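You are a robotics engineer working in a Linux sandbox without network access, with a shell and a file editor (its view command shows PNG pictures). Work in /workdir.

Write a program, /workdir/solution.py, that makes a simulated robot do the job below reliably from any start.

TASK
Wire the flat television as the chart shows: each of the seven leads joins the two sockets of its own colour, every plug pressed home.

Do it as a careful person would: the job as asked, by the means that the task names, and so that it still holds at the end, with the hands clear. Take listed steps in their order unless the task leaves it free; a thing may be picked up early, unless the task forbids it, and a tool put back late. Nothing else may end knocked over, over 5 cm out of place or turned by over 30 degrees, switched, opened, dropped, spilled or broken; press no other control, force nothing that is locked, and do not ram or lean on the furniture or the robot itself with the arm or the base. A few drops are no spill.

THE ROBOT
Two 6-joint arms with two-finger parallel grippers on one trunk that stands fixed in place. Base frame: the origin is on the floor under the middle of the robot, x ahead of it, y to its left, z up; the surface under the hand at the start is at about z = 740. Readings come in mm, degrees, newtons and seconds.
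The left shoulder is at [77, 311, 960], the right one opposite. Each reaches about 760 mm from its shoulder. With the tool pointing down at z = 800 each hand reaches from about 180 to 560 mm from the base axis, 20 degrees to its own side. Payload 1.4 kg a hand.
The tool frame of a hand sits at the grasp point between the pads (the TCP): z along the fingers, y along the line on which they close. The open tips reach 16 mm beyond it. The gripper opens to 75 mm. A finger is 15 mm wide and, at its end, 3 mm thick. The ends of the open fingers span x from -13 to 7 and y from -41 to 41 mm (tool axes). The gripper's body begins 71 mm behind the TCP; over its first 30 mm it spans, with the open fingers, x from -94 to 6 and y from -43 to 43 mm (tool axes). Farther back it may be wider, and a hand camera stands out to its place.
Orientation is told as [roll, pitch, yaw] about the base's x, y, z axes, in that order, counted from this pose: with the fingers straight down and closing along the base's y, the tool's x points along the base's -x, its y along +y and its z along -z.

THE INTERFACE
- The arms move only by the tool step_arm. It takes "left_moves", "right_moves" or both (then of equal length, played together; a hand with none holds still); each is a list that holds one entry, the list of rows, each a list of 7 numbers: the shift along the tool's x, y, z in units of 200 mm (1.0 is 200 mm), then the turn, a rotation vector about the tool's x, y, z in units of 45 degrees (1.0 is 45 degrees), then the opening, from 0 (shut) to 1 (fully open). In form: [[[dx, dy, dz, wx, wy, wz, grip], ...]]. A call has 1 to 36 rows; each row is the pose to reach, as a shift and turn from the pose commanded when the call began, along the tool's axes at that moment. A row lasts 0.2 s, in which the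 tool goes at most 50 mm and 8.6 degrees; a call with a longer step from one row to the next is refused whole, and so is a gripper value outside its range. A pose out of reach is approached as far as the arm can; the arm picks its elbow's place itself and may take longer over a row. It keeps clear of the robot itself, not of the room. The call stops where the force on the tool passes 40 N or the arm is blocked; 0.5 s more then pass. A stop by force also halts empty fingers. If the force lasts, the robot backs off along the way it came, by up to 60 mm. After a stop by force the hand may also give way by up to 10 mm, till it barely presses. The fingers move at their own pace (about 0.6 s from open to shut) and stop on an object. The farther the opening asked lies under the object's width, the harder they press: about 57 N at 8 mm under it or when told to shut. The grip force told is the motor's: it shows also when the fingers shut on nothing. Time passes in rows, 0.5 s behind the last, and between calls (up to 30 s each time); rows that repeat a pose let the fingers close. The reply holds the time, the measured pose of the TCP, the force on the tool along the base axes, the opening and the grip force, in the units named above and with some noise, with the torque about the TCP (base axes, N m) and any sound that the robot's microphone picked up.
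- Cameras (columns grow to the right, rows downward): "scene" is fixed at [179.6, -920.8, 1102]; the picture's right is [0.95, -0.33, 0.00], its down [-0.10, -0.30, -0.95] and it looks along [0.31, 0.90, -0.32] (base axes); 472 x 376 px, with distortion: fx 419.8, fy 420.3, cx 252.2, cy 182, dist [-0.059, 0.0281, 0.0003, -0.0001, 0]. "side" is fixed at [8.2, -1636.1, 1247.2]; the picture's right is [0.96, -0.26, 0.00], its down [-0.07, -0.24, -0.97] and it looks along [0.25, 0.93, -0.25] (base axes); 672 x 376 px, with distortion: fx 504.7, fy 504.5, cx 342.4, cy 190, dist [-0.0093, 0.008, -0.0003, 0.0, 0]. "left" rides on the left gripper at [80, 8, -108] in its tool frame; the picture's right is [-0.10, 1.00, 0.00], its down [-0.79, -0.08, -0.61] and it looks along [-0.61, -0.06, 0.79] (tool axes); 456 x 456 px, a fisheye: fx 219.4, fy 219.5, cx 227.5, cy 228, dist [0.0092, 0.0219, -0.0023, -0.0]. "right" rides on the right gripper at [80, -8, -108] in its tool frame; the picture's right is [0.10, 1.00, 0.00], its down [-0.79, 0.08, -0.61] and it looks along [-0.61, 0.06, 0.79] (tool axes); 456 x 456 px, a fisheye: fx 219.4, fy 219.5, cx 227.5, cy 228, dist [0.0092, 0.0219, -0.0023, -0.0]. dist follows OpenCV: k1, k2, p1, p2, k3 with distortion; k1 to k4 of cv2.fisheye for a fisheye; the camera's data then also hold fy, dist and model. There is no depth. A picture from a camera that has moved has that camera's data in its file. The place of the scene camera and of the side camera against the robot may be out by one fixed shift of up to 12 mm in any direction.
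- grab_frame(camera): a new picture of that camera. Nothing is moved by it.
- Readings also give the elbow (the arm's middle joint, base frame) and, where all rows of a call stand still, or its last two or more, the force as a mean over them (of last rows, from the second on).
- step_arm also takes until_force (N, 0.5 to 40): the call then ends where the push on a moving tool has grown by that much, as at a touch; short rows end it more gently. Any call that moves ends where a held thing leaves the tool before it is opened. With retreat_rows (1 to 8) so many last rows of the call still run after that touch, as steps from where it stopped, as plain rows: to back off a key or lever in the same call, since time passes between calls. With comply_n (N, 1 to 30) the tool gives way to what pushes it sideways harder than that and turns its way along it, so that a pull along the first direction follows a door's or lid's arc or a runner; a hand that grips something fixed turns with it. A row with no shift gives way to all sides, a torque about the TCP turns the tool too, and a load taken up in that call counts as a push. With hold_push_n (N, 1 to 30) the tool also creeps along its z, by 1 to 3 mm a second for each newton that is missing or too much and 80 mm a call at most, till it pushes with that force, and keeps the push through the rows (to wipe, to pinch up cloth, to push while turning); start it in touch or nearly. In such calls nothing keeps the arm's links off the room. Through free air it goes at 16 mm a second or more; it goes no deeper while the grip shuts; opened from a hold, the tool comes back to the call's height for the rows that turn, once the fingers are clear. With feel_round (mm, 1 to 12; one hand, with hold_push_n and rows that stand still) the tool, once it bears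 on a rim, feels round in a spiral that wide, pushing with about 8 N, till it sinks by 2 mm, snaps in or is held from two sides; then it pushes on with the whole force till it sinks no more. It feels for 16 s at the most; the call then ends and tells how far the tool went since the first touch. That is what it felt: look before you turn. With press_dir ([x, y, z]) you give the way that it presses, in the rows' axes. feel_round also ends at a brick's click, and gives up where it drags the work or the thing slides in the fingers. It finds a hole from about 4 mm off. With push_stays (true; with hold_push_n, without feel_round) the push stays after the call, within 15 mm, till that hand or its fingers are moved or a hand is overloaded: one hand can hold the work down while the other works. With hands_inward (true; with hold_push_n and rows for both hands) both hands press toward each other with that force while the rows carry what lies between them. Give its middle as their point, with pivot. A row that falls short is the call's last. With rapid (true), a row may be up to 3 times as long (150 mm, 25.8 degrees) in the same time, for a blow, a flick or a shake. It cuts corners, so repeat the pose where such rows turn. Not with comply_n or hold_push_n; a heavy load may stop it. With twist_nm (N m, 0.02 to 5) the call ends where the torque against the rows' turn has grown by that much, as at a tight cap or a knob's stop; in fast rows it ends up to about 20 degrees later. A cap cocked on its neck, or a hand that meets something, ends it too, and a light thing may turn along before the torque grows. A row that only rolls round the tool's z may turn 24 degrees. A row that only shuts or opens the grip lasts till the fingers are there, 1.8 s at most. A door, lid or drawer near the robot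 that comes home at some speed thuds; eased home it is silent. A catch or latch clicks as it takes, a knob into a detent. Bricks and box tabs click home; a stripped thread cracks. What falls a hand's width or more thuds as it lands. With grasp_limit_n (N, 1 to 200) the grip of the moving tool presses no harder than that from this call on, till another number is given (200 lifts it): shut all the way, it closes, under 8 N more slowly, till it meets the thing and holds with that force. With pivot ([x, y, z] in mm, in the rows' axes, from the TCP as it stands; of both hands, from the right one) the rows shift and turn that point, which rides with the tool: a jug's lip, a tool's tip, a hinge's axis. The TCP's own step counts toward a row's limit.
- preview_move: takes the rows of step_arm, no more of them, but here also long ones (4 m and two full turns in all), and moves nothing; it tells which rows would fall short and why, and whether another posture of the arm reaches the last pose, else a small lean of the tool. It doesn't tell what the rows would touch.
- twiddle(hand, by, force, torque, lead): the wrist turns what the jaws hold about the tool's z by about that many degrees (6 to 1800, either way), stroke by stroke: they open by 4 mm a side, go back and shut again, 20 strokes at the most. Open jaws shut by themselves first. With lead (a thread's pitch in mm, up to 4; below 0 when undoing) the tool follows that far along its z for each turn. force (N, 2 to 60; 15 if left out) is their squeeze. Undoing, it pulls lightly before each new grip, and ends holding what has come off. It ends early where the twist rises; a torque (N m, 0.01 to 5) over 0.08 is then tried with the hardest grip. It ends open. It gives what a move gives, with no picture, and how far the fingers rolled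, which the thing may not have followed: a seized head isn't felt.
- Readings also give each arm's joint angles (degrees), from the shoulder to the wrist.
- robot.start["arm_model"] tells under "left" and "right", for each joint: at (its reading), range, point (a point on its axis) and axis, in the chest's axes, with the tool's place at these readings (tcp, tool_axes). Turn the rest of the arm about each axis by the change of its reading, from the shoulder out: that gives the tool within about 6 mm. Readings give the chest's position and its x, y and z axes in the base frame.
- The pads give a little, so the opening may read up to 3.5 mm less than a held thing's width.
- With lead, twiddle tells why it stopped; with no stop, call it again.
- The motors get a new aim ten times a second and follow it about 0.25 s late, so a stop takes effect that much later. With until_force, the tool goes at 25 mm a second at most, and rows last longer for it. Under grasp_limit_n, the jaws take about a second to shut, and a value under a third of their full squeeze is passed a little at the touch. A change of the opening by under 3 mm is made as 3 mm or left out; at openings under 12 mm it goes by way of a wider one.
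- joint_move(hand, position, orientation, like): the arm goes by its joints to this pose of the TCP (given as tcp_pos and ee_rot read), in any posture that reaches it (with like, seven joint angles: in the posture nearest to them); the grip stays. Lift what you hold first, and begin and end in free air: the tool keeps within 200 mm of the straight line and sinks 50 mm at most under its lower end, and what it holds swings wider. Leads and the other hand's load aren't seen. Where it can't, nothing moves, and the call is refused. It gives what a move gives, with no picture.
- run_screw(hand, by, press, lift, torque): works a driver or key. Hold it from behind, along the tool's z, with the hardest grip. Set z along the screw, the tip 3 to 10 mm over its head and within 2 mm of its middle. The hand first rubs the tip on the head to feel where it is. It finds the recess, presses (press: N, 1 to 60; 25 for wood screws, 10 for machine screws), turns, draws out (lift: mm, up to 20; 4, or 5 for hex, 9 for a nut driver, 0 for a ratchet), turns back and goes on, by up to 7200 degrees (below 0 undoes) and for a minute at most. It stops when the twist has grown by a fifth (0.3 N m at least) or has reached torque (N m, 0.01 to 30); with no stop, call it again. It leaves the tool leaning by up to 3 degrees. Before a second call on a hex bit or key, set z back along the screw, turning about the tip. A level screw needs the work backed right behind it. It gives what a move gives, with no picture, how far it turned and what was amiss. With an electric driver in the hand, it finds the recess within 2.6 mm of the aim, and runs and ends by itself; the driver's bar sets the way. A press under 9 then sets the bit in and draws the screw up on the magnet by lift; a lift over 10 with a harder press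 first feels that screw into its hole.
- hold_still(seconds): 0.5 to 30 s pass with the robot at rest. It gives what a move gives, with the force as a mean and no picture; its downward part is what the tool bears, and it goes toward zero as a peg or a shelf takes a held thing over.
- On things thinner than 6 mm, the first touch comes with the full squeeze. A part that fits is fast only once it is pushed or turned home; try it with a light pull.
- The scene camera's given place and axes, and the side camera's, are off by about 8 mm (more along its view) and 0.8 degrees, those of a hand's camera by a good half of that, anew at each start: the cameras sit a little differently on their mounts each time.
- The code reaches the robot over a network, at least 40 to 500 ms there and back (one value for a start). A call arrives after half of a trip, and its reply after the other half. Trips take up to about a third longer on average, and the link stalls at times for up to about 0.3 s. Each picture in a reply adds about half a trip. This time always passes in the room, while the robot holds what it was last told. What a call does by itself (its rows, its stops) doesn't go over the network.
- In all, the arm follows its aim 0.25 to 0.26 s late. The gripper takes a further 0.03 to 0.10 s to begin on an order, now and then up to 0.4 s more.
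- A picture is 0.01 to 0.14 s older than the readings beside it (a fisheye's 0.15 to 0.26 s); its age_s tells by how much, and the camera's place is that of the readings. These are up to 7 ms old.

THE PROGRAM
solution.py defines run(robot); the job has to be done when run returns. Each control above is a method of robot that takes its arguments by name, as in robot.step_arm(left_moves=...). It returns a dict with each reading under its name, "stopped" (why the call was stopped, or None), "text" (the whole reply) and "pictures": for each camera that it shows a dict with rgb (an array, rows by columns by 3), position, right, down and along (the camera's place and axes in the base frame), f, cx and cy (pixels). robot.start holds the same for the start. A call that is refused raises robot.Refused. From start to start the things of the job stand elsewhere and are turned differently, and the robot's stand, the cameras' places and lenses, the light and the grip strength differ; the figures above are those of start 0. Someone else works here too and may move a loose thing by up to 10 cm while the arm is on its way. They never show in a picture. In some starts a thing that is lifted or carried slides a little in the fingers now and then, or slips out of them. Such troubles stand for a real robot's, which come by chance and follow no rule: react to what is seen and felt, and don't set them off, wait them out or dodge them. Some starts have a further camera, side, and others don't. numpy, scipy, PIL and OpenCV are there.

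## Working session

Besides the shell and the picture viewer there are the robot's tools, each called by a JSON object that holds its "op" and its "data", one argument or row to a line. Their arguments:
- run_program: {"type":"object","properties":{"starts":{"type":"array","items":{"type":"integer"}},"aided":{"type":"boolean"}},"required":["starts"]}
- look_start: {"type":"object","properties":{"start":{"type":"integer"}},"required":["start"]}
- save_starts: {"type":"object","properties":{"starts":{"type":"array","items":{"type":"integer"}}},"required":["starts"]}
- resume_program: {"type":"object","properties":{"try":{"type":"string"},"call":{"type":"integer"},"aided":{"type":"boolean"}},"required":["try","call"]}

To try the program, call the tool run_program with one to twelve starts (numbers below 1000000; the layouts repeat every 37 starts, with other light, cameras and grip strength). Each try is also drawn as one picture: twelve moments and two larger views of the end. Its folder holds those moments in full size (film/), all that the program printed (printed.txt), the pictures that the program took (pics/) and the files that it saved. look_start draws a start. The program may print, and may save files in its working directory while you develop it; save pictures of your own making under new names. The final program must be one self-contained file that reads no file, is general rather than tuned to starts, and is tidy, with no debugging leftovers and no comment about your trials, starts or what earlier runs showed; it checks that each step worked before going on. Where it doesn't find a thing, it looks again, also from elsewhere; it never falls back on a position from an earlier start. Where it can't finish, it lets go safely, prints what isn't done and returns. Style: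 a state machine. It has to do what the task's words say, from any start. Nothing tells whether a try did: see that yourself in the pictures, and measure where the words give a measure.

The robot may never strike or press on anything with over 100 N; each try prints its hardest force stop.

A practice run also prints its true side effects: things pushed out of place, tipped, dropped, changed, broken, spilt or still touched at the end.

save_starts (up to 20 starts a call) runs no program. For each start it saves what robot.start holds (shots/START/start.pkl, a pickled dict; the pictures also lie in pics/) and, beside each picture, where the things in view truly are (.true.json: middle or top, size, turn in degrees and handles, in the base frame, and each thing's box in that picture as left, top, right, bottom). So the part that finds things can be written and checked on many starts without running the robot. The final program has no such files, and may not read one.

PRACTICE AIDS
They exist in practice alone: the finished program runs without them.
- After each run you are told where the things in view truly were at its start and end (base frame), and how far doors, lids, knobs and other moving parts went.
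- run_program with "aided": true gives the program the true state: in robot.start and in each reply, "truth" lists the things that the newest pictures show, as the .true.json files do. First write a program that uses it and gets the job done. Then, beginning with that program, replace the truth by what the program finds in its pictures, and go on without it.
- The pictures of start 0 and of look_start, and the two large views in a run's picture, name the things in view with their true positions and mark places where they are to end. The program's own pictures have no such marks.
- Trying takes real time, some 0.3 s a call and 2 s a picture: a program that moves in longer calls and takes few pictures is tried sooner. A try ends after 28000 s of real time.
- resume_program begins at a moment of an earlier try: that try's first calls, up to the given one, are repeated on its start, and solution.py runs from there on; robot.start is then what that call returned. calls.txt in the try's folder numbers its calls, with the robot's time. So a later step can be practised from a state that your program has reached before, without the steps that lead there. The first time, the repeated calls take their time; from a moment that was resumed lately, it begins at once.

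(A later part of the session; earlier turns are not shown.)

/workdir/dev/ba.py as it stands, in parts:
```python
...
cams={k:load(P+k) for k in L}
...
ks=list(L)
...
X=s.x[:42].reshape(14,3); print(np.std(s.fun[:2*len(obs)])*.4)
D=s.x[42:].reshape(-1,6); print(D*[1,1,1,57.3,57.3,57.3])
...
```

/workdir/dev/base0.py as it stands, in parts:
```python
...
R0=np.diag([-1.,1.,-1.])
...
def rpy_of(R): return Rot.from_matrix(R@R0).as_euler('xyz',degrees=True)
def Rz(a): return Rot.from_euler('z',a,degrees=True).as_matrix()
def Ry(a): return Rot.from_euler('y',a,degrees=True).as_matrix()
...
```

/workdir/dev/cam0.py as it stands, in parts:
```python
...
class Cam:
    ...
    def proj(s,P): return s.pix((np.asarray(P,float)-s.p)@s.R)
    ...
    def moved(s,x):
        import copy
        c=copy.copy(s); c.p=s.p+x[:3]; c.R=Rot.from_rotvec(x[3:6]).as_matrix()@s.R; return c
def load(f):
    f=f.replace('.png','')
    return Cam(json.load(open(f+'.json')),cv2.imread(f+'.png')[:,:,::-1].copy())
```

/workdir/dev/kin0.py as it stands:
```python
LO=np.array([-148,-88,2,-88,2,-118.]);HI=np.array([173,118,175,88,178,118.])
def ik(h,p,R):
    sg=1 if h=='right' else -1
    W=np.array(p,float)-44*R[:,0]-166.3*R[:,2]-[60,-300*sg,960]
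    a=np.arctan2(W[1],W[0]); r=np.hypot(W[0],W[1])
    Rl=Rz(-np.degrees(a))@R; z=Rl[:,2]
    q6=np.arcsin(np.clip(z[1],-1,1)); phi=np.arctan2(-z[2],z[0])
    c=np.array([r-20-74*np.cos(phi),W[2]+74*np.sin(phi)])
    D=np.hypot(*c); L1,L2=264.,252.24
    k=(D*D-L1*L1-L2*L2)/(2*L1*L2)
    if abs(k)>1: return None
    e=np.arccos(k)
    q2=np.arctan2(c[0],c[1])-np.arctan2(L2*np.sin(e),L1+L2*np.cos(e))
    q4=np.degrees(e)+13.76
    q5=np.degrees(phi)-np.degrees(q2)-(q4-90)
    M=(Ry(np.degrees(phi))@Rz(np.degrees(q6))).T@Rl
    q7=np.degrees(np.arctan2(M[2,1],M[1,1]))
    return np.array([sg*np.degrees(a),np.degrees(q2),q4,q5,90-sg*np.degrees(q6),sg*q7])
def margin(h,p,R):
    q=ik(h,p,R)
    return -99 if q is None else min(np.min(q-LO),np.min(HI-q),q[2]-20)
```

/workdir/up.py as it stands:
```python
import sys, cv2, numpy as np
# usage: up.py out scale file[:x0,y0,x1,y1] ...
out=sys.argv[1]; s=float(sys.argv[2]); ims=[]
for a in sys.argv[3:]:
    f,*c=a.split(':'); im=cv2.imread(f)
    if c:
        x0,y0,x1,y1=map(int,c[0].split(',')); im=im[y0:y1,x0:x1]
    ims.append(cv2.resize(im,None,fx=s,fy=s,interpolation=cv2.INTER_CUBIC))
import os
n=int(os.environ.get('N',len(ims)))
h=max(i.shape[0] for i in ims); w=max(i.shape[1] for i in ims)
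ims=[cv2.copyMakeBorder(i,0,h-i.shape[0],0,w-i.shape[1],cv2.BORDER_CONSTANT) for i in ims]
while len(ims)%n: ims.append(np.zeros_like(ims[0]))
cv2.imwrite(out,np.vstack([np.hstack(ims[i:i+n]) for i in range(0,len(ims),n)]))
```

{"op": "run_program", "data": {
  "starts": [0]
}}

```text
start 0: the program ran to its end; ended at 98 s after 72 calls; force stops 0; side effects: none; picture: runs/004_start0/film.png
truly, at the start (base frame, mm): brown lead middle [603.0, -294.0, 744.0]; brown plug middle [500.0, -335.0, 748.0], turned -69.0 degrees; brown plug middle [706.0, -254.0, 748.0], turned -69.0 degrees; orange lead middle [415.0, 338.0, 744.0]; orange plug middle [306.0, 286.0, 748.0], turned -64.0 degrees; orange plug middle [524.0, 391.0, 748.0], turned -64.0 degrees; red lead middle [591.0, -430.0, 744.0]; red plug middle [470.0, -473.0, 748.0], turned -71.0 degrees; red plug middle [712.0, -388.0, 748.0], turned -71.0 degrees; blue lead middle [479.0, 258.0, 744.0]; blue plug middle [357.0, 267.0, 748.0], turned -94.0 degrees; blue plug middle [600.0, 248.0, 748.0], turned -94.0 degrees; yellow lead middle [538.0, 290.0, 744.0]; yellow plug middle [410.0, 295.0, 748.0], turned -92.0 degrees; yellow plug middle [666.0, 287.0, 748.0], turned -92.0 degrees; white lead middle [489.0, -271.0, 744.0]
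truly, at the end (base frame, mm): brown lead middle [603.0, -294.0, 744.0]; brown plug middle [500.0, -335.0, 748.0], turned -69.0 degrees; brown plug middle [706.0, -254.0, 748.0], turned -69.0 degrees; orange lead middle [415.0, 338.0, 744.0]; orange plug middle [306.0, 286.0, 748.0], turned -64.0 degrees; orange plug middle [524.0, 391.0, 748.0], turned -64.0 degrees; red lead middle [591.0, -430.0, 744.0]; red plug middle [470.0, -473.0, 748.0], turned -71.0 degrees; red plug middle [712.0, -388.0, 748.0], turned -71.0 degrees; blue lead middle [479.0, 258.0, 744.0]; blue plug middle [357.0, 267.0, 748.0], turned -94.0 degrees; blue plug middle [600.0, 248.0, 748.0], turned -94.0 degrees; yellow lead middle [538.0, 290.0, 744.0]; yellow plug middle [410.0, 295.0, 748.0], turned -92.0 degrees; yellow plug middle [666.0, 287.0, 748.0], turned -92.0 degrees; white lead middle [489.0, -271.0, 744.0]
```

```bash
cd /workdir; ls runs/004_start0; python3 - <<'E'
import pickle,numpy as np
np.set_printoptions(precision=2,suppress=True,linewidth=200,formatter={'float':lambda x:'%6.2f'%x})
L=pickle.load(open('runs/004_start0/log.pkl','rb'))
q0=L[0]['qc']; print(q0)
for l in L: print('%5s'%l['tag'],l['pm']-[400,-80,870],'qc',l['qc']-q0,'qm-qc',l['qm']-l['qc'],l['F'])
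E
```

```text
calls.txt
film
film.png
log.pkl
pics
printed.txt
solution.py
[ 29.59  24.24 100.54  38.67  70.99 -47.62]
   in [ -6.80  -8.50   0.40] qc [  0.00   0.00   0.00   0.00   0.00   0.00] qm-qc [ -0.32  -1.05   1.16   1.06   0.86   1.35] [-4.7, -1.4, 0.0]
 stay [ -4.90  -6.30   1.30] qc [  0.00   0.00   0.00   0.00   0.00   0.00] qm-qc [ -0.24  -0.99   0.95   0.76   0.59   0.65] [-4.3, -2.9, -1.1]
 stay [ -4.70  -6.10   1.50] qc [  0.00   0.00   0.00   0.00   0.00   0.00] qm-qc [ -0.26  -1.00   0.94   0.72   0.51   0.65] [-4.9, -2.4, -0.3]
   x3 [ -1.30  -4.60   2.30] qc [ -0.22   0.55  -0.81   0.33  -0.06  -0.22] qm-qc [ -0.06  -1.18   1.07   0.31   0.64   0.79] [-6.3, -2.6, -0.6]
   x6 [  2.30  -3.60   2.50] qc [ -0.44   1.10  -1.62   0.67  -0.12  -0.44] qm-qc [  0.00  -1.19   1.10   0.04   0.59   0.75] [-5.7, -2.9, -0.8]
   x9 [  6.20  -2.50   2.90] qc [ -0.65   1.65  -2.45   1.02  -0.18  -0.66] qm-qc [  0.08  -1.20   1.08  -0.24   0.58   0.64] [-6.0, -1.6, -0.3]
  x12 [ 10.00  -0.60   4.30] qc [ -0.86   2.20  -3.28   1.36  -0.24  -0.87] qm-qc [  0.25  -1.35   1.06  -0.56   0.59   0.69] [-6.0, -1.6, -1.2]
  x15 [ 12.20  -0.30   4.30] qc [ -1.07   2.76  -4.12   1.72  -0.30  -1.08] qm-qc [  0.32  -1.41   1.15  -0.54   0.54   0.73] [-6.1, -1.7, -1.6]
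  x18 [ 15.90   0.20   3.90] qc [ -1.27   3.32  -4.98   2.08  -0.36  -1.29] qm-qc [  0.35  -1.27   1.07  -0.68   0.61   0.79] [-5.7, -1.7, -1.2]
  x21 [ 18.50   0.30   4.00] qc [ -1.47   3.88  -5.84   2.45  -0.41  -1.50] qm-qc [  0.39  -1.35   1.17  -0.72   0.62   0.83] [-6.5, -2.4, -0.8]
  x18 [ 18.50   0.20   4.20] qc [ -1.27   3.32  -4.98   2.08  -0.36  -1.29] qm-qc [  0.15  -0.74   0.19  -0.19   0.49   0.56] [-1.9, 0.6, -0.1]
  x15 [ 18.30   0.50   4.20] qc [ -1.07   2.76  -4.12   1.72  -0.30  -1.08] qm-qc [ -0.00  -0.19  -0.65   0.15   0.44   0.40] [0.8, 0.1, 1.1]
  x12 [ 14.40  -0.30   1.40] qc [ -0.86   2.20  -3.28   1.36  -0.24  -0.87] qm-qc [ -0.04   0.29  -0.82   0.52   0.40   0.14] [2.7, 0.3, 0.7]
   x9 [ 10.80  -1.60  -2.00] qc [ -0.65   1.65  -2.45   1.02  -0.18  -0.66] qm-qc [ -0.18   0.88  -0.97   0.84   0.32  -0.04] [4.6, 2.0, 0.2]
   x6 [  6.60  -3.80  -6.50] qc [ -0.44   1.10  -1.62   0.67  -0.12  -0.44] qm-qc [ -0.36   1.40  -0.77   0.90   0.32  -0.18] [4.6, 2.0, 0.1]
   x3 [  4.00  -3.60  -7.40] qc [ -0.22   0.55  -0.81   0.33  -0.06  -0.22] qm-qc [ -0.39   1.48  -0.64   0.61   0.25  -0.36] [5.7, 2.1, -0.2]
   x0 [  0.50  -3.90  -6.70] qc [  0.00   0.00   0.00   0.00   0.00   0.00] qm-qc [ -0.42   1.37  -0.64   0.81   0.17  -0.42] [5.6, 2.0, -0.1]
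  x-3 [ -1.90  -3.20  -7.60] qc [  0.22  -0.54   0.80  -0.33   0.06   0.22] qm-qc [ -0.41   1.56  -0.68   0.58   0.09  -0.38] [6.1, 2.7, 0.3]
  x-6 [ -5.30  -3.20  -7.70] qc [  0.45  -1.09   1.59  -0.65   0.13   0.45] qm-qc [ -0.41   1.57  -0.65   0.62   0.01  -0.41] [6.7, 2.3, 0.2]
  x-9 [ -7.30  -3.00  -7.80] qc [  0.68  -1.63   2.37  -0.97   0.19   0.68] qm-qc [ -0.44   1.71  -0.81   0.58   0.07  -0.41] [4.3, 2.5, 0.7]
 x-12 [-10.60  -2.00  -7.60] qc [  0.91  -2.16   3.15  -1.28   0.26   0.92] qm-qc [ -0.36   1.76  -0.91   0.63  -0.08  -0.43] [5.9, 2.0, -0.6]
   x0 [ -3.70  -0.60  -2.00] qc [  0.00   0.00   0.00   0.00   0.00   0.00] qm-qc [  0.21  -0.49   1.18  -0.68   0.12   0.37] [-3.4, -1.7, -1.1]
   y3 [ -1.60   1.20   0.10] qc [  0.39   0.27  -0.39  -0.01   0.11   0.39] qm-qc [ -0.10  -0.75   1.13  -0.72   0.03   0.02] [-5.0, -2.8, -0.5]
   y6 [ -1.00   3.40   1.40] qc [  0.77   0.55  -0.79  -0.02   0.22   0.78] qm-qc [ -0.23  -0.96   1.15  -0.65  -0.00  -0.24] [-4.4, -3.0, -0.6]
   y9 [  0.70   6.50   3.80] qc [  1.15   0.84  -1.19  -0.02   0.33   1.17] qm-qc [ -0.40  -1.19   0.99  -0.67  -0.20  -0.44] [-5.3, -2.3, -0.5]
  y12 [ -1.40   9.00   2.80] qc [  1.53   1.12  -1.60  -0.02   0.44   1.55] qm-qc [ -0.35  -1.30   1.36  -0.64  -0.31  -0.49] [-5.6, -2.6, -0.4]
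  y15 [ -0.60  12.10   3.10] qc [  1.90   1.41  -2.03  -0.01   0.55   1.92] qm-qc [ -0.42  -1.24   1.23  -0.65  -0.37  -0.44] [-5.5, -3.0, -0.6]
  y18 [ -1.50  15.00   3.20] qc [  2.28   1.71  -2.45   0.01   0.66   2.30] qm-qc [ -0.39  -1.36   1.38  -0.62  -0.43  -0.43] [-5.6, -3.3, -0.5]
  y21 [ -0.50  19.40   3.70] qc [  2.65   2.01  -2.89   0.03   0.77   2.67] qm-qc [ -0.33  -1.23   1.13  -0.71  -0.51  -0.40] [-5.0, -4.4, -0.7]
  y18 [ -0.50  18.80   3.90] qc [  2.28   1.71  -2.45   0.01   0.66   2.30] qm-qc [ -0.06  -0.96   0.68  -0.57  -0.47  -0.05] [-4.6, -2.6, -0.5]
  y15 [  0.60  17.50   3.80] qc [  1.90   1.41  -2.03  -0.01   0.55   1.92] qm-qc [  0.08  -0.62   0.21  -0.55  -0.37   0.29] [-3.4, -0.7, -0.2]
  y12 [  1.50  16.00   3.90] qc [  1.53   1.12  -1.60  -0.02   0.44   1.55] qm-qc [  0.21  -0.35  -0.20  -0.51  -0.27   0.63] [-0.8, 0.6, 0.0]
   y9 [  2.40  15.00   3.90] qc [  1.15   0.84  -1.19  -0.02   0.33   1.17] qm-qc [  0.43  -0.06  -0.62  -0.53  -0.14   0.87] [0.7, 0.4, 0.5]
   y6 [  4.60  11.90   4.00] qc [  0.77   0.55  -0.79  -0.02   0.22   0.78] qm-qc [  0.32   0.28  -1.16  -0.33  -0.01   0.86] [2.2, 2.1, 1.5]
   y3 [  3.20   8.50   1.30] qc [  0.39   0.27  -0.39  -0.01   0.11   0.39] qm-qc [  0.40   0.51  -0.92  -0.41   0.05   0.90] [2.7, 2.5, 0.9]
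   y0 [  3.20   5.10  -0.40] qc [  0.00   0.00   0.00   0.00   0.00   0.00] qm-qc [  0.40   0.74  -0.90  -0.48   0.15   0.93] [3.2, 1.9, 0.2]
  y-3 [  3.70   2.30  -1.20] qc [ -0.39  -0.27   0.38   0.02  -0.11  -0.40] qm-qc [  0.46   1.01  -1.12  -0.39   0.31   0.94] [4.0, 2.7, 0.2]
  y-6 [  3.90  -1.70  -3.10] qc [ -0.78  -0.54   0.76   0.04  -0.22  -0.79] qm-qc [  0.37   1.24  -1.04  -0.49   0.39   0.88] [3.8, 2.8, -0.7]
  y-9 [  2.80  -5.30  -5.40] qc [ -1.18  -0.80   1.12   0.07  -0.33  -1.20] qm-qc [  0.40   1.49  -0.91  -0.47   0.44   0.87] [4.8, 3.5, 0.0]
 y-12 [  3.40  -9.20  -6.10] qc [ -1.58  -1.05   1.48   0.10  -0.44  -1.60] qm-qc [  0.31   1.54  -0.82  -0.63   0.59   0.89] [5.2, 2.6, -0.9]
   y0 [  0.40  -4.10  -6.00] qc [  0.00   0.00   0.00   0.00   0.00   0.00] qm-qc [ -0.44   0.53   0.57  -0.47   0.14  -0.51] [0.9, 1.0, -0.5]
   z3 [ -1.00  -3.50  -5.90] qc [  0.00  -0.23  -0.39   0.62   0.00   0.00] qm-qc [ -0.28   0.72   0.98  -0.93   0.15  -0.32] [0.4, -1.0, -1.8]
   z6 [ -3.20  -4.40  -6.20] qc [  0.00  -0.45  -0.79   1.25   0.00   0.00] qm-qc [ -0.23   0.97   1.32  -0.93   0.18  -0.27] [-0.7, -0.9, -2.1]
   z9 [ -3.40  -4.90  -5.00] qc [  0.00  -0.67  -1.20   1.87   0.00   0.00] qm-qc [ -0.29   1.17   1.43  -1.02   0.13  -0.31] [-0.6, -2.0, -2.9]
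  z12 [ -3.00  -4.50  -2.60] qc [  0.00  -0.88  -1.62   2.50   0.00   0.00] qm-qc [ -0.27   1.30   1.38  -1.11   0.14  -0.29] [0.0, -1.0, -2.4]
  z15 [ -2.80  -4.30  -0.20] qc [  0.00  -1.09  -2.04   3.13   0.00   0.00] qm-qc [ -0.28   1.54   1.15  -0.92   0.10  -0.26] [-0.1, 0.5, -3.2]
  z18 [ -3.30  -4.80   2.10] qc [  0.00  -1.28  -2.47   3.76   0.00   0.00] qm-qc [ -0.30   1.54   1.29  -0.90   0.10  -0.33] [-0.2, -1.4, -2.1]
  z21 [ -2.70  -4.20   4.40] qc [  0.00  -1.48  -2.91   4.39   0.00   0.00] qm-qc [ -0.24   1.66   1.28  -1.12   0.19  -0.25] [-0.1, -0.6, -3.1]
  z18 [ -3.10  -4.40   4.70] qc [  0.00  -1.28  -2.47   3.76   0.00   0.00] qm-qc [ -0.23   1.47   0.74  -0.25   0.20  -0.28] [1.3, 0.0, -2.8]
  z15 [ -3.10  -4.10   4.70] qc [  0.00  -1.09  -2.04   3.13   0.00   0.00] qm-qc [ -0.19   1.30   0.27   0.38   0.21  -0.24] [1.9, 0.1, -1.3]
  z12 [ -2.40  -3.80   4.70] qc [  0.00  -0.88  -1.62   2.50   0.00   0.00] qm-qc [ -0.24   1.09  -0.10   0.77   0.11  -0.23] [1.3, -0.5, -1.2]
   z9 [ -0.30  -2.50   5.20] qc [  0.00  -0.67  -1.20   1.87   0.00   0.00] qm-qc [ -0.20   0.90  -0.59   0.90   0.18  -0.20] [3.3, 1.2, 0.7]
   z6 [  0.50  -2.80   3.70] qc [  0.00  -0.45  -0.79   1.25   0.00   0.00] qm-qc [ -0.31   0.69  -0.62   0.90   0.11  -0.32] [3.4, 2.0, 0.8]
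   z3 [  2.00  -1.70   3.10] qc [  0.00  -0.23  -0.39   0.62   0.00   0.00] qm-qc [ -0.25   0.45  -0.76   0.73   0.19  -0.27] [3.2, 2.0, 0.9]
   z0 [  1.70  -1.80   1.10] qc [  0.00   0.00   0.00   0.00   0.00   0.00] qm-qc [ -0.25   0.19  -0.61   0.68   0.18  -0.22] [4.2, 1.3, 1.2]
  z-3 [  0.80  -1.90  -1.50] qc [  0.00   0.24   0.38  -0.62   0.00   0.00] qm-qc [ -0.20  -0.02  -0.40   0.66   0.19  -0.17] [3.1, 0.9, 0.4]
  z-6 [  2.90  -0.70  -1.60] qc [  0.00   0.48   0.76  -1.24   0.00   0.00] qm-qc [ -0.23  -0.18  -0.77   0.68   0.10  -0.21] [2.6, 0.9, 0.6]
  z-9 [  3.80  -0.30  -2.80] qc [  0.00   0.73   1.13  -1.86   0.00   0.00] qm-qc [ -0.24  -0.39  -0.85   0.66   0.09  -0.30] [1.7, 0.7, 1.3]
 z-12 [  4.00  -0.40  -3.90] qc [  0.00   0.99   1.49  -2.48   0.00   0.00] qm-qc [ -0.25  -0.71  -0.82   0.72   0.15  -0.23] [0.5, 0.3, 1.9]
   z0 [  2.00  -1.40  -4.40] qc [  0.00   0.00   0.00   0.00   0.00   0.00] qm-qc [ -0.26   0.31   0.65  -1.20   0.06  -0.34] [-0.8, -1.3, -0.6]
  far [-97.80 -315.60  80.60] qc [-48.99 -17.52   3.76  30.31  19.01  28.22] qm-qc [  0.55  -1.08   0.82  -0.94  -1.09  -1.05] [-5.3, 0.5, -1.2]
  far [ 43.30 -217.70 -15.00] qc [-25.92  -6.06  15.56 -18.61  35.10  77.60] qm-qc [ -0.25  -0.89  -0.68   2.88  -2.04  -2.33] [0.9, -0.3, 2.0]
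 back [  3.10  -2.00   3.20] qc [  0.00   0.00   0.00   0.00   0.00   0.00] qm-qc [ -0.19  -1.09   1.03  -1.71   1.07   2.39] [-4.5, -2.5, -0.6]
 stay [  0.40  -2.80   3.00] qc [  0.00   0.00   0.00   0.00   0.00   0.00] qm-qc [ -0.16  -0.85   0.54  -0.23   0.61   0.57] [-5.8, -3.1, -1.0]
  far [-98.90 -314.80  78.60] qc [-48.99 -17.52   3.76  30.31  19.01  28.22] qm-qc [  0.71  -1.07   1.31  -1.20  -0.88  -0.69] [-2.7, 0.9, -0.8]
  far [ 42.40 -217.50 -14.00] qc [-25.92  -6.06  15.56 -18.61  35.10  77.60] qm-qc [ -0.18  -1.22  -0.46   2.92  -1.97  -2.29] [1.1, 0.1, 1.5]
 back [  3.20  -2.00   2.30] qc [  0.00   0.00   0.00   0.00   0.00   0.00] qm-qc [ -0.22  -1.07   1.24  -1.99   0.97   2.11] [-4.8, -1.6, 0.2]
 stay [  0.20  -2.90   1.60] qc [  0.00   0.00   0.00   0.00   0.00   0.00] qm-qc [ -0.18  -0.99   1.14  -0.94   0.56   0.55] [-4.9, -2.0, -0.2]
  far [-95.00 -316.00  78.80] qc [-48.99 -17.52   3.76  30.31  19.01  28.22] qm-qc [  0.73  -0.49   0.57  -1.36  -0.89  -0.67] [-4.6, 0.8, -0.5]
  far [ 44.40 -215.90 -14.80] qc [-25.92  -6.06  15.56 -18.61  35.10  77.60] qm-qc [  0.03  -0.90  -0.63   2.56  -1.92  -2.06] [0.7, -0.3, 1.4]
 back [  3.90  -2.30   2.40] qc [  0.00   0.00   0.00   0.00   0.00   0.00] qm-qc [ -0.27  -1.06   1.20  -2.06   1.05   2.17] [-5.0, -2.6, -0.8]
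 stay [  0.30  -3.50   1.50] qc [  0.00   0.00   0.00   0.00   0.00   0.00] qm-qc [ -0.25  -0.94   1.06  -0.81   0.61   0.63] [-5.2, -2.8, 0.3]
```

```bash
cd /workdir; cat >> dev/kin0.py <<'E'
def fk(h,q,jac=False):
    sg=1 if h=='right' else -1
    p=np.array([60,-300.*sg,960]); R=np.eye(3); ax=[]; pt=[]
    for off,a,ang in (([0,0,0],[0,0,sg],q[0]),([20,0,0],[0,1,0],q[1]),([0,0,264],[0,1,0],q[2]-90),([245,0,60],[0,1,0],q[3]),([74,0,0],[0,0,-sg],q[4]-90),([0,0,0],[sg,0,0],q[5])):
        p=p+R@off; ax.append(R@a); pt.append(p); R=R@Rot.from_rotvec(np.array(a)*ang,degrees=True).as_matrix()
    p=p+R@[166.3,0,-44]; R=R@np.array([[0,0,1],[0,1,0],[-1,0,0.]])
    if jac: return np.array([np.r_[np.cross(a,p-o)/1000,a] for a,o in zip(ax,pt)]).T
    return p,R
E
cat dev/base0.py dev/kin0.py > dev/k.py; cat > dev/t.py <<'E'
from k import *
import re
np.set_printoptions(precision=2,suppress=True,linewidth=200,formatter={'float':lambda x:'%6.2f'%x})
L=pickle.load(open('runs/004_start0/log.pkl','rb'))
print(fk('right',L[0]['qc'])[0],rpy_of(fk('right',L[0]['qc'])[1]))
print(fk('left',ik('left',[400,100,850],Rz(-70)@Ry(-20)@R0))[0],rpy_of(fk('left',ik('left',[400,100,850],Rz(-70)@Ry(-20)@R0))[1]))
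T=[];D=[]
for l in L[1:60]:
    tq=eval(re.search(r'right_wrist_torque: (.*)',l['text']).group(1))
    T.append(fk('right',l['qm'],True).T@np.r_[l['F'],tq]); D.append(np.radians(l['qm']-l['qc']))
T=np.array(T);D=np.array(D)
for j in range(6): 
    c=np.polyfit(D[:,j],T[:,j],1); print(j,c,np.std(T[:,j]-np.polyval(c,D[:,j])),np.std(T[:,j]))
E
python3 dev/t.py
```

```text
[400.00 -80.00 870.00] [  0.00 -25.00  80.00]
[400.00 100.00 850.00] [  0.00 -20.00 -70.00]
0 [ 34.91   0.05] 0.3167347939151455 0.3598445441611907
1 [-14.19   0.20] 0.6083404537378075 0.6643422228347552
2 [ 90.13  -0.15] 0.6476582598079651 1.5863496623767077
3 [-42.50  -0.06] 0.9466557159853807 1.0685430627372674
4 [ -0.38   0.04] 0.1463494222913904 0.14636181442812798
5 [  7.53  -0.02] 0.1565834294543161 0.17041529622024604
```

```bash
cd /workdir; cat > dev/t.py <<'E'
from k import *
import re
from scipy.optimize import least_squares
np.set_printoptions(precision=2,suppress=True,linewidth=200,formatter={'float':lambda x:'%6.2f'%x})
L=pickle.load(open('runs/004_start0/log.pkl','rb'))[1:60]
J=[fk('right',l['qm'],True) for l in L]; D=[np.radians(l['qm']-l['qc']) for l in L]
F=np.array([l['F'] for l in L]); T=np.array([eval(re.search(r'right_wrist_torque: (.*)',l['text']).group(1)) for l in L])
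for name,f in (('pos',lambda j,t,x:np.linalg.pinv(j[:3].T)@t),('full',lambda j,t,x:np.linalg.solve(j.T,t)[:3]),('w',lambda j,t,x:np.linalg.solve(j@j.T+np.diag([0,0,0,1,1,1])*x[6]**2+np.eye(6)*x[7]**2,j@t)[:3])):
    s=least_squares(lambda x:np.ravel([f(j,x[:6]*d,x)-g for j,d,g in zip(J,D,F)]),[80,80,80,10,10,10,.5,.01])
    print(name,s.x,np.std(s.fun))
s=least_squares(lambda x:np.ravel([np.linalg.solve(j.T,x*d)[3:]-g for j,d,g in zip(J,D,T)]),[80,80,80,10,10,10]);print(s.x,np.std(s.fun),T.std(0))
A=np.c_[np.array(D),np.ones(len(D))]
print(np.linalg.lstsq(A,T,rcond=None)[0].T, np.std(A@np.linalg.lstsq(A,T,rcond=None)[0]-T))
print(np.linalg.lstsq(A,F,rcond=None)[0].T, np.std(A@np.linalg.lstsq(A,F,rcond=None)[0]-F))
print(J[0])
E
python3 dev/t.py
```

```text
pos [ 18.52  20.76 143.78  29.65  36.09 252.99   0.50   0.01] 1.2100282209776592
full [ 17.85  36.07  31.35   3.21 -11.78  12.17   0.50   0.01] 0.6307313850641231
w [ 14.86  26.33  27.18   4.81 -29.28  10.62   0.00   0.00] 0.8169627810525152
[ -7.16  -0.02   0.04   2.24   3.99   2.98] 0.02605338309579196 [  0.04   0.04   0.04]
[[ -1.65   0.08  -0.46  -2.34  -4.39   1.50  -0.01]
 [ -0.32   0.25   0.25   3.59  -1.98   1.81  -0.01]
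 [  3.49   0.07  -0.26  -0.13  -0.21  -5.55   0.02]] 0.022139316217709232
[[  9.70 109.31 -157.32  -8.92  64.87 -88.86   0.04]
 [ 48.95  39.06 -95.11 -18.50  59.93 -30.51  -0.01]
 [-69.67 -44.81 -83.63  -9.98   0.91   1.91  -0.18]] 0.5487113839028196
[[ -0.21  -0.08  -0.29  -0.21   0.09  -0.04]
 [  0.34  -0.04  -0.16  -0.12  -0.14   0.01]
 [  0.00  -0.38  -0.27  -0.04  -0.02   0.00]
 [  0.00  -0.49  -0.49  -0.49  -0.84   0.07]
 [  0.00   0.87   0.87   0.87  -0.47   0.40]
 [  1.00   0.00   0.00   0.00  -0.27  -0.91]]
```

```bash
cd /workdir; cat >> dev/ba.py <<'E'
ey=X[13]-X[0]; ey/=np.linalg.norm(ey); ey-=n*(ey@n); ex=np.cross(ey,n); RT=np.array([ex,ey,n]).T
outs=[]
for k in ('002_right','016_left'):
    cam=cams[k].moved(D[ks.index(k)])
    gx,gy=np.meshgrid(np.arange(160,-160,-.4),np.arange(240,-240,-.4),indexing='ij')
    uv=cam.proj(c+np.stack([gx,gy,gx*0-14],-1)@RT.T).astype(np.float32)
    im=cv2.remap(cam.rgb,uv[...,0],uv[...,1],cv2.INTER_CUBIC)[:,:,::-1].copy()
    for x in range(-150,151,50): cv2.putText(im,str(x),(0,int((160-x)/.4)),0,.5,(255,255,0)); cv2.line(im,(0,int((160-x)/.4)),(15,int((160-x)/.4)),(255,255,0))
    for y in range(-200,201,50): cv2.putText(im,str(y),(int((240-y)/.4),25),0,.5,(255,255,0)); cv2.line(im,(int((240-y)/.4),0),(int((240-y)/.4),15),(255,255,0))
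    outs.append(im)
cv2.imwrite('v/a.png',np.vstack(outs))
E
python3 dev/ba.py >/dev/null
```

```text
(no output)
```

View /workdir/v/a.png

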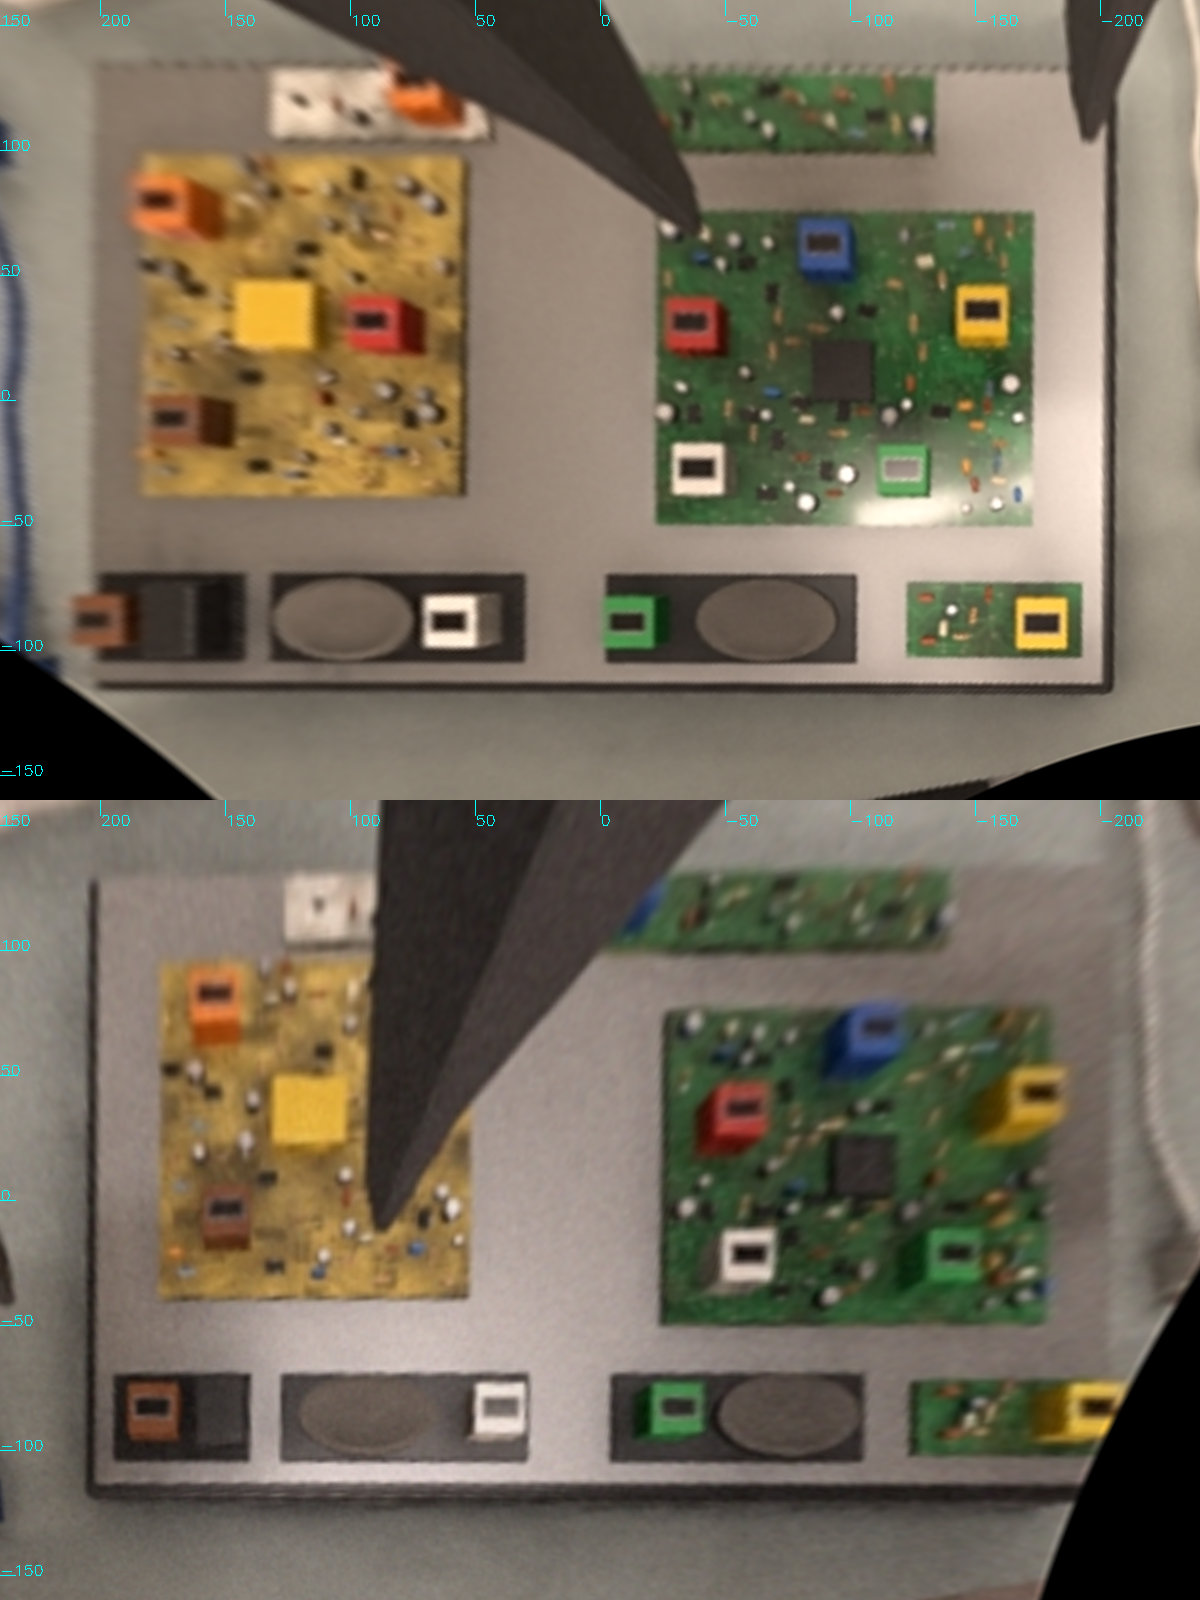

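```bash
cd /workdir; cat > dev/t.py <<'E'
from cam0 import *
from k import *
import pickle
np.set_printoptions(precision=1,suppress=True,linewidth=200)
res=3.
def templ(yaw):
    g=np.arange(-240,241,res); X,Y=np.meshgrid(g,g,indexing='ij'); c,s=np.cos(np.radians(yaw)),np.sin(np.radians(yaw))
    x=c*X+s*Y; y=-s*X+c*Y
    box=lambda a,b,c,d:((x>a)&(x<b)&(y>c)&(y<d)).astype(np.float32)
    tv=box(-115,135,-203,203)
    G=box(-50,76,-175,-24)+box(99,131,-137,10)+box(-102,-73,-193,-124); Yl=box(-38,96,53,175)
    return [t-tv*t.sum()/tv.sum() for t in (G,Yl)]
out={}
ims=[]
for s in range(20):
    d=pickle.load(open(f'shots/{s}/start.pkl','rb'))
    X,Y=np.meshgrid(np.arange(0,800,res),np.arange(-400,500,res),indexing='ij')
    cam=Cam(d['pictures']['scene']); uv=cam.proj(np.stack([X,Y,X*0+771],-1)).astype(np.float32)
    im=cv2.remap(cam.rgb,uv[...,0],uv[...,1],cv2.INTER_LINEAR); l=np.log(im.astype(np.float32)+12)
    G=np.clip(l[...,1]-np.maximum(l[...,0],l[...,2]),0,.3); Yl=np.clip(np.minimum(l[...,0],l[...,1])-l[...,2]-.2,0,.3)
    best=(0,)
    for yaw in range(-24,25):
        t=templ(yaw); m=cv2.matchTemplate(G,t[0],cv2.TM_CCORR)+cv2.matchTemplate(Yl,t[1],cv2.TM_CCORR)
        i,j=np.unravel_index(m.argmax(),m.shape)
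        if m.max()>best[0]: best=(m.max(),i*res+240,j*res-160,yaw)
    print(s,np.array(best)); out[s]=best[1:]
pickle.dump(out,open('dev/tvs.pkl','wb'))
E
python3 dev/t.py
```

```text
0 [533.2 447.  -19.  -10. ]
1 [632.5 306.   53.    2. ]
2 [412.3 414.   23.    2. ]
3 [763.5 396.  101.   -3. ]
4 [664.3 417.   -1.   -8. ]
5 [581.6 399.  107.   -1. ]
6 [638. 357.  38.  10.]
7 [549.9 402.  128.    4. ]
8 [604.2 489.   50.    1. ]
9 [572.1 489.   77.   -5. ]
10 [762.1 444.   26.   -6. ]
11 [714. 474. -28. -14.]
12 [623.9 468.   89.    7. ]
13 [290.8 426.  137.    1. ]
14 [643.4 399.   98.    2. ]
15 [614.5 474.   26.    2. ]
16 [596.4 399.   89.   10. ]
17 [654.1 438.  -13.   -2. ]
18 [586.3 345.  155.    2. ]
19 [533.3 402.   26.   -3. ]
```

```bash
cd /workdir; cat > dev/t.py <<'E'
from k import *
tvs=pickle.load(open('dev/tvs.pkl','rb'))
S=dict(yK=(-88,-176),yM=(29,-153),gS=(-88,-20),gM=(-30,-123),wS=(-88,46),wM=(-30,-47),bM=(54,-94),bP=(111,-5),rM=(24,-44),rP=(24,75),oP=(69,155),oB=(113,59),nP=(-11,150),nI=(-88,178))
print('min tilt: R yaw0/yaw90 , L yaw0/yaw-90')
print('   ',''.join('%-12s'%n for n in S))
for s,(x,y,yaw) in tvs.items():
    if s==1: continue
    row=[]
    for n,q in S.items():
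        p=np.array([x,y,0])+Rz(yaw)@[*q,0]; t=[]
        for h,ys in (('right',(0,90)),('left',(0,-90))):
            for yy in ys:
                ok=[b for b in range(0,61,5) if all(margin(h,p+[0,0,z],Rz(yaw+yy)@Ry(-b)@R0)>4 for z in (805,835))]
                t.append('%2d'%ok[0] if ok else '--')
        row.append('%s/%s,%s/%s'%tuple(t))
    print('%2d'%s,' '.join(row))
E
python3 dev/t.py
```

```text
min tilt: R yaw0/yaw90 , L yaw0/yaw-90
    yK          yM          gS          gM          wS          wM          bM          bP          rM          rP          oP          oB          nP          nI          
 0  0/ 0,25/20  0/ 0,40/45  0/ 0, 0/ 0  0/ 0,20/25  0/ 0, 0/ 0  0/ 0, 5/ 5  0/ 0,35/45 25/30,35/--  0/ 0,20/25 25/20, 5/ 0 60/50,10/ 5 40/40,30/-- 45/30, 0/ 0 45/25, 0/ 0
 2  0/ 0,20/15  0/ 0,35/30  0/ 0, 0/ 0  0/ 0,10/10  0/ 0, 0/ 0  0/ 0, 0/ 0  0/ 0,25/25 25/35,20/20  0/ 0, 5/ 5 20/20, 0/ 0 55/50, 0/ 0 40/45,10/10 35/30, 0/ 0 35/25, 0/ 0
 3  0/ 0, 0/ 0  0/ 0, 5/ 5  0/ 0, 0/ 0  0/ 0, 0/ 0 10/10, 0/ 0  0/ 0, 0/ 0  5/ 0, 5/ 0 35/35, 5/ 0  5/10, 0/ 0 45/35, 0/ 0 --/--, 0/ 0 55/50, 0/ 0 --/45, 0/ 0 --/40, 0/ 0
 4  0/ 0,15/15  0/ 0,35/35  0/ 0, 0/ 0  0/ 0,15/15  0/ 0, 0/ 0  0/ 0, 0/ 0  0/ 0,25/30 20/20,25/40  0/ 0,10/10 20/20, 0/ 0 55/45, 0/ 0 35/35,20/30 40/30, 0/ 0 45/25, 0/ 0
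 5  0/ 0, 0/ 0  0/ 0,10/ 5  0/ 0, 0/ 0  0/ 0, 0/ 0 15/15, 0/ 0  0/ 0, 0/ 0  5/ 5, 5/ 0 40/40, 5/ 0 10/10, 0/ 0 45/35, 0/ 0 --/--, 0/ 0 60/55, 0/ 0 --/45, 0/ 0 --/45, 0/ 0
 6  0/ 0, 5/10  0/ 0,20/20  0/ 0, 0/ 0  0/ 0, 0/ 5  0/ 0, 0/ 0  0/ 0, 0/ 0  0/ 0, 5/10 20/20, 0/ 0  0/ 0, 0/ 0 10/10, 0/ 0 40/40, 0/ 0 30/35, 0/ 0 25/20, 0/ 0 15/15, 0/ 0
 7  0/ 0, 0/ 0  0/ 0, 5/ 5  0/ 0, 0/ 0  0/ 0, 0/ 0 20/15, 0/ 0  5/ 5, 0/ 0 15/15, 0/ 0 45/50, 5/ 0 15/20, 0/ 0 50/45, 0/ 0 --/--, 0/ 0 --/--, 0/ 0 --/50, 0/ 0 --/45, 0/ 0
 8  0/ 0,25/20 10/ 0,40/45  0/ 0, 0/ 0  0/ 0,20/20 15/15, 0/ 0  5/ 5, 5/ 5 20/30,35/45 45/--,30/60 20/25,20/20 45/50, 5/ 0 --/--,10/ 0 60/--,25/55 60/55, 0/ 0 60/40, 0/ 0
 9  0/ 0,10/10  5/ 5,30/40  5/ 5, 0/ 0  0/ 0,10/10 25/20, 0/ 0 10/10, 0/ 0 20/25,25/40 50/--,30/-- 25/25,15/15 60/50, 5/ 0 --/--,10/ 0 --/--,25/-- --/60, 0/ 0 --/50, 0/ 0
10  0/ 0,15/15  0/ 0,35/35  0/ 0, 0/ 0  0/ 0,15/15  0/ 5, 0/ 0  0/ 0, 0/ 0  5/ 0,25/35 30/35,25/45  5/ 0,10/10 35/30, 0/ 0 --/60, 5/ 0 45/50,20/40 55/40, 0/ 0 --/35, 0/ 0
11  0/ 0,25/25  0/ 0,45/60  0/ 0, 0/ 0  0/ 0,25/30  0/ 0, 0/ 0  0/ 0,15/15  0/ 0,40/-- 30/35,40/--  0/ 0,25/40 30/25,15/15 --/55,20/-- 45/45,35/-- 55/35, 0/ 0 60/30, 0/ 0
12  0/ 0,15/15 10/10,35/35  0/ 0, 0/ 0  0/ 0,10/10 15/15, 0/ 0 10/10, 0/ 0 25/35,25/25 50/--,25/30 25/30,10/ 5 45/55, 0/ 0 --/--, 0/ 0 --/--,15/20 60/55, 0/ 0 60/45, 0/ 0
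13  0/ 0, 0/ 0  5/ 0,10/10  5/ 5, 0/ 0  0/ 0, 0/ 0 30/20, 0/ 0 10/10, 0/ 0 20/20, 5/ 0 50/60,10/ 5 25/25, 0/ 0 60/50, 0/ 0 --/--, 0/ 0 --/--, 5/ 0 --/60, 0/ 0 --/55, 0/ 0
14  0/ 0, 0/ 0  0/ 0,10/10  0/ 0, 0/ 0  0/ 0, 0/ 0  5/10, 0/ 0  0/ 0, 0/ 0  5/ 5, 5/ 5 35/45, 5/ 0 10/10, 0/ 0 40/35, 0/ 0 --/--, 0/ 0 55/55, 0/ 0 --/45, 0/ 0 --/40, 0/ 0
15  0/ 0,30/25  5/ 0,45/45  0/ 0, 0/ 0  0/ 0,25/25  5/ 5, 0/ 0  0/ 0, 5/ 5 15/15,35/40 40/--,30/50 15/15,20/20 35/40, 0/ 0 --/--, 5/ 0 50/--,25/40 50/45, 0/ 0 45/35, 0/ 0
16  0/ 0, 0/ 5  0/ 0,15/15  0/ 0, 0/ 0  0/ 0, 0/ 0  0/ 0, 0/ 0  0/ 0, 0/ 0 10/10, 5/ 5 35/50, 5/ 0 10/10, 0/ 0 35/35, 0/ 0 --/--, 0/ 0 50/60, 0/ 0 50/40, 0/ 0 45/30, 0/ 0
17  0/ 0,30/25  0/ 0,45/45  0/ 0, 0/ 0  0/ 0,25/25  0/ 0, 0/ 0  0/ 0, 5/ 5  0/ 0,35/40 25/30,30/45  0/ 0,20/20 20/20, 0/ 0 50/50, 5/ 0 35/45,20/35 35/30, 0/ 0 30/20, 0/ 0
18  0/ 0, 0/ 0  0/ 0, 0/ 0  0/ 0, 0/ 0  0/ 0, 0/ 0 20/15, 0/ 0  0/ 0, 0/ 0  5/ 5, 0/ 0 40/40, 0/ 0 10/10, 0/ 0 55/40, 0/ 0 --/--, 0/ 0 --/55, 0/ 0 --/50, 0/ 0 --/45, 0/ 0
19  0/ 0,10/10  0/ 0,25/25  0/ 0, 0/ 0  0/ 0, 5/ 5  0/ 0, 0/ 0  0/ 0, 0/ 0  0/ 0,20/20 20/25,15/20  0/ 0, 0/ 0 20/20, 0/ 0 60/45, 0/ 0 35/40,10/ 5 40/30, 0/ 0 45/25, 0/ 0
```

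```bash
cd /workdir; python3 up.py v/a.png 3 shots/2/pics/000_right.png:40,0,456,300 ; python3 up.py v/b.png 3 shots/2/pics/000_left.png:0,40,416,340; N=1 python3 up.py v/c.png 1 v/a.png v/b.png
```

```text
(no output)
```

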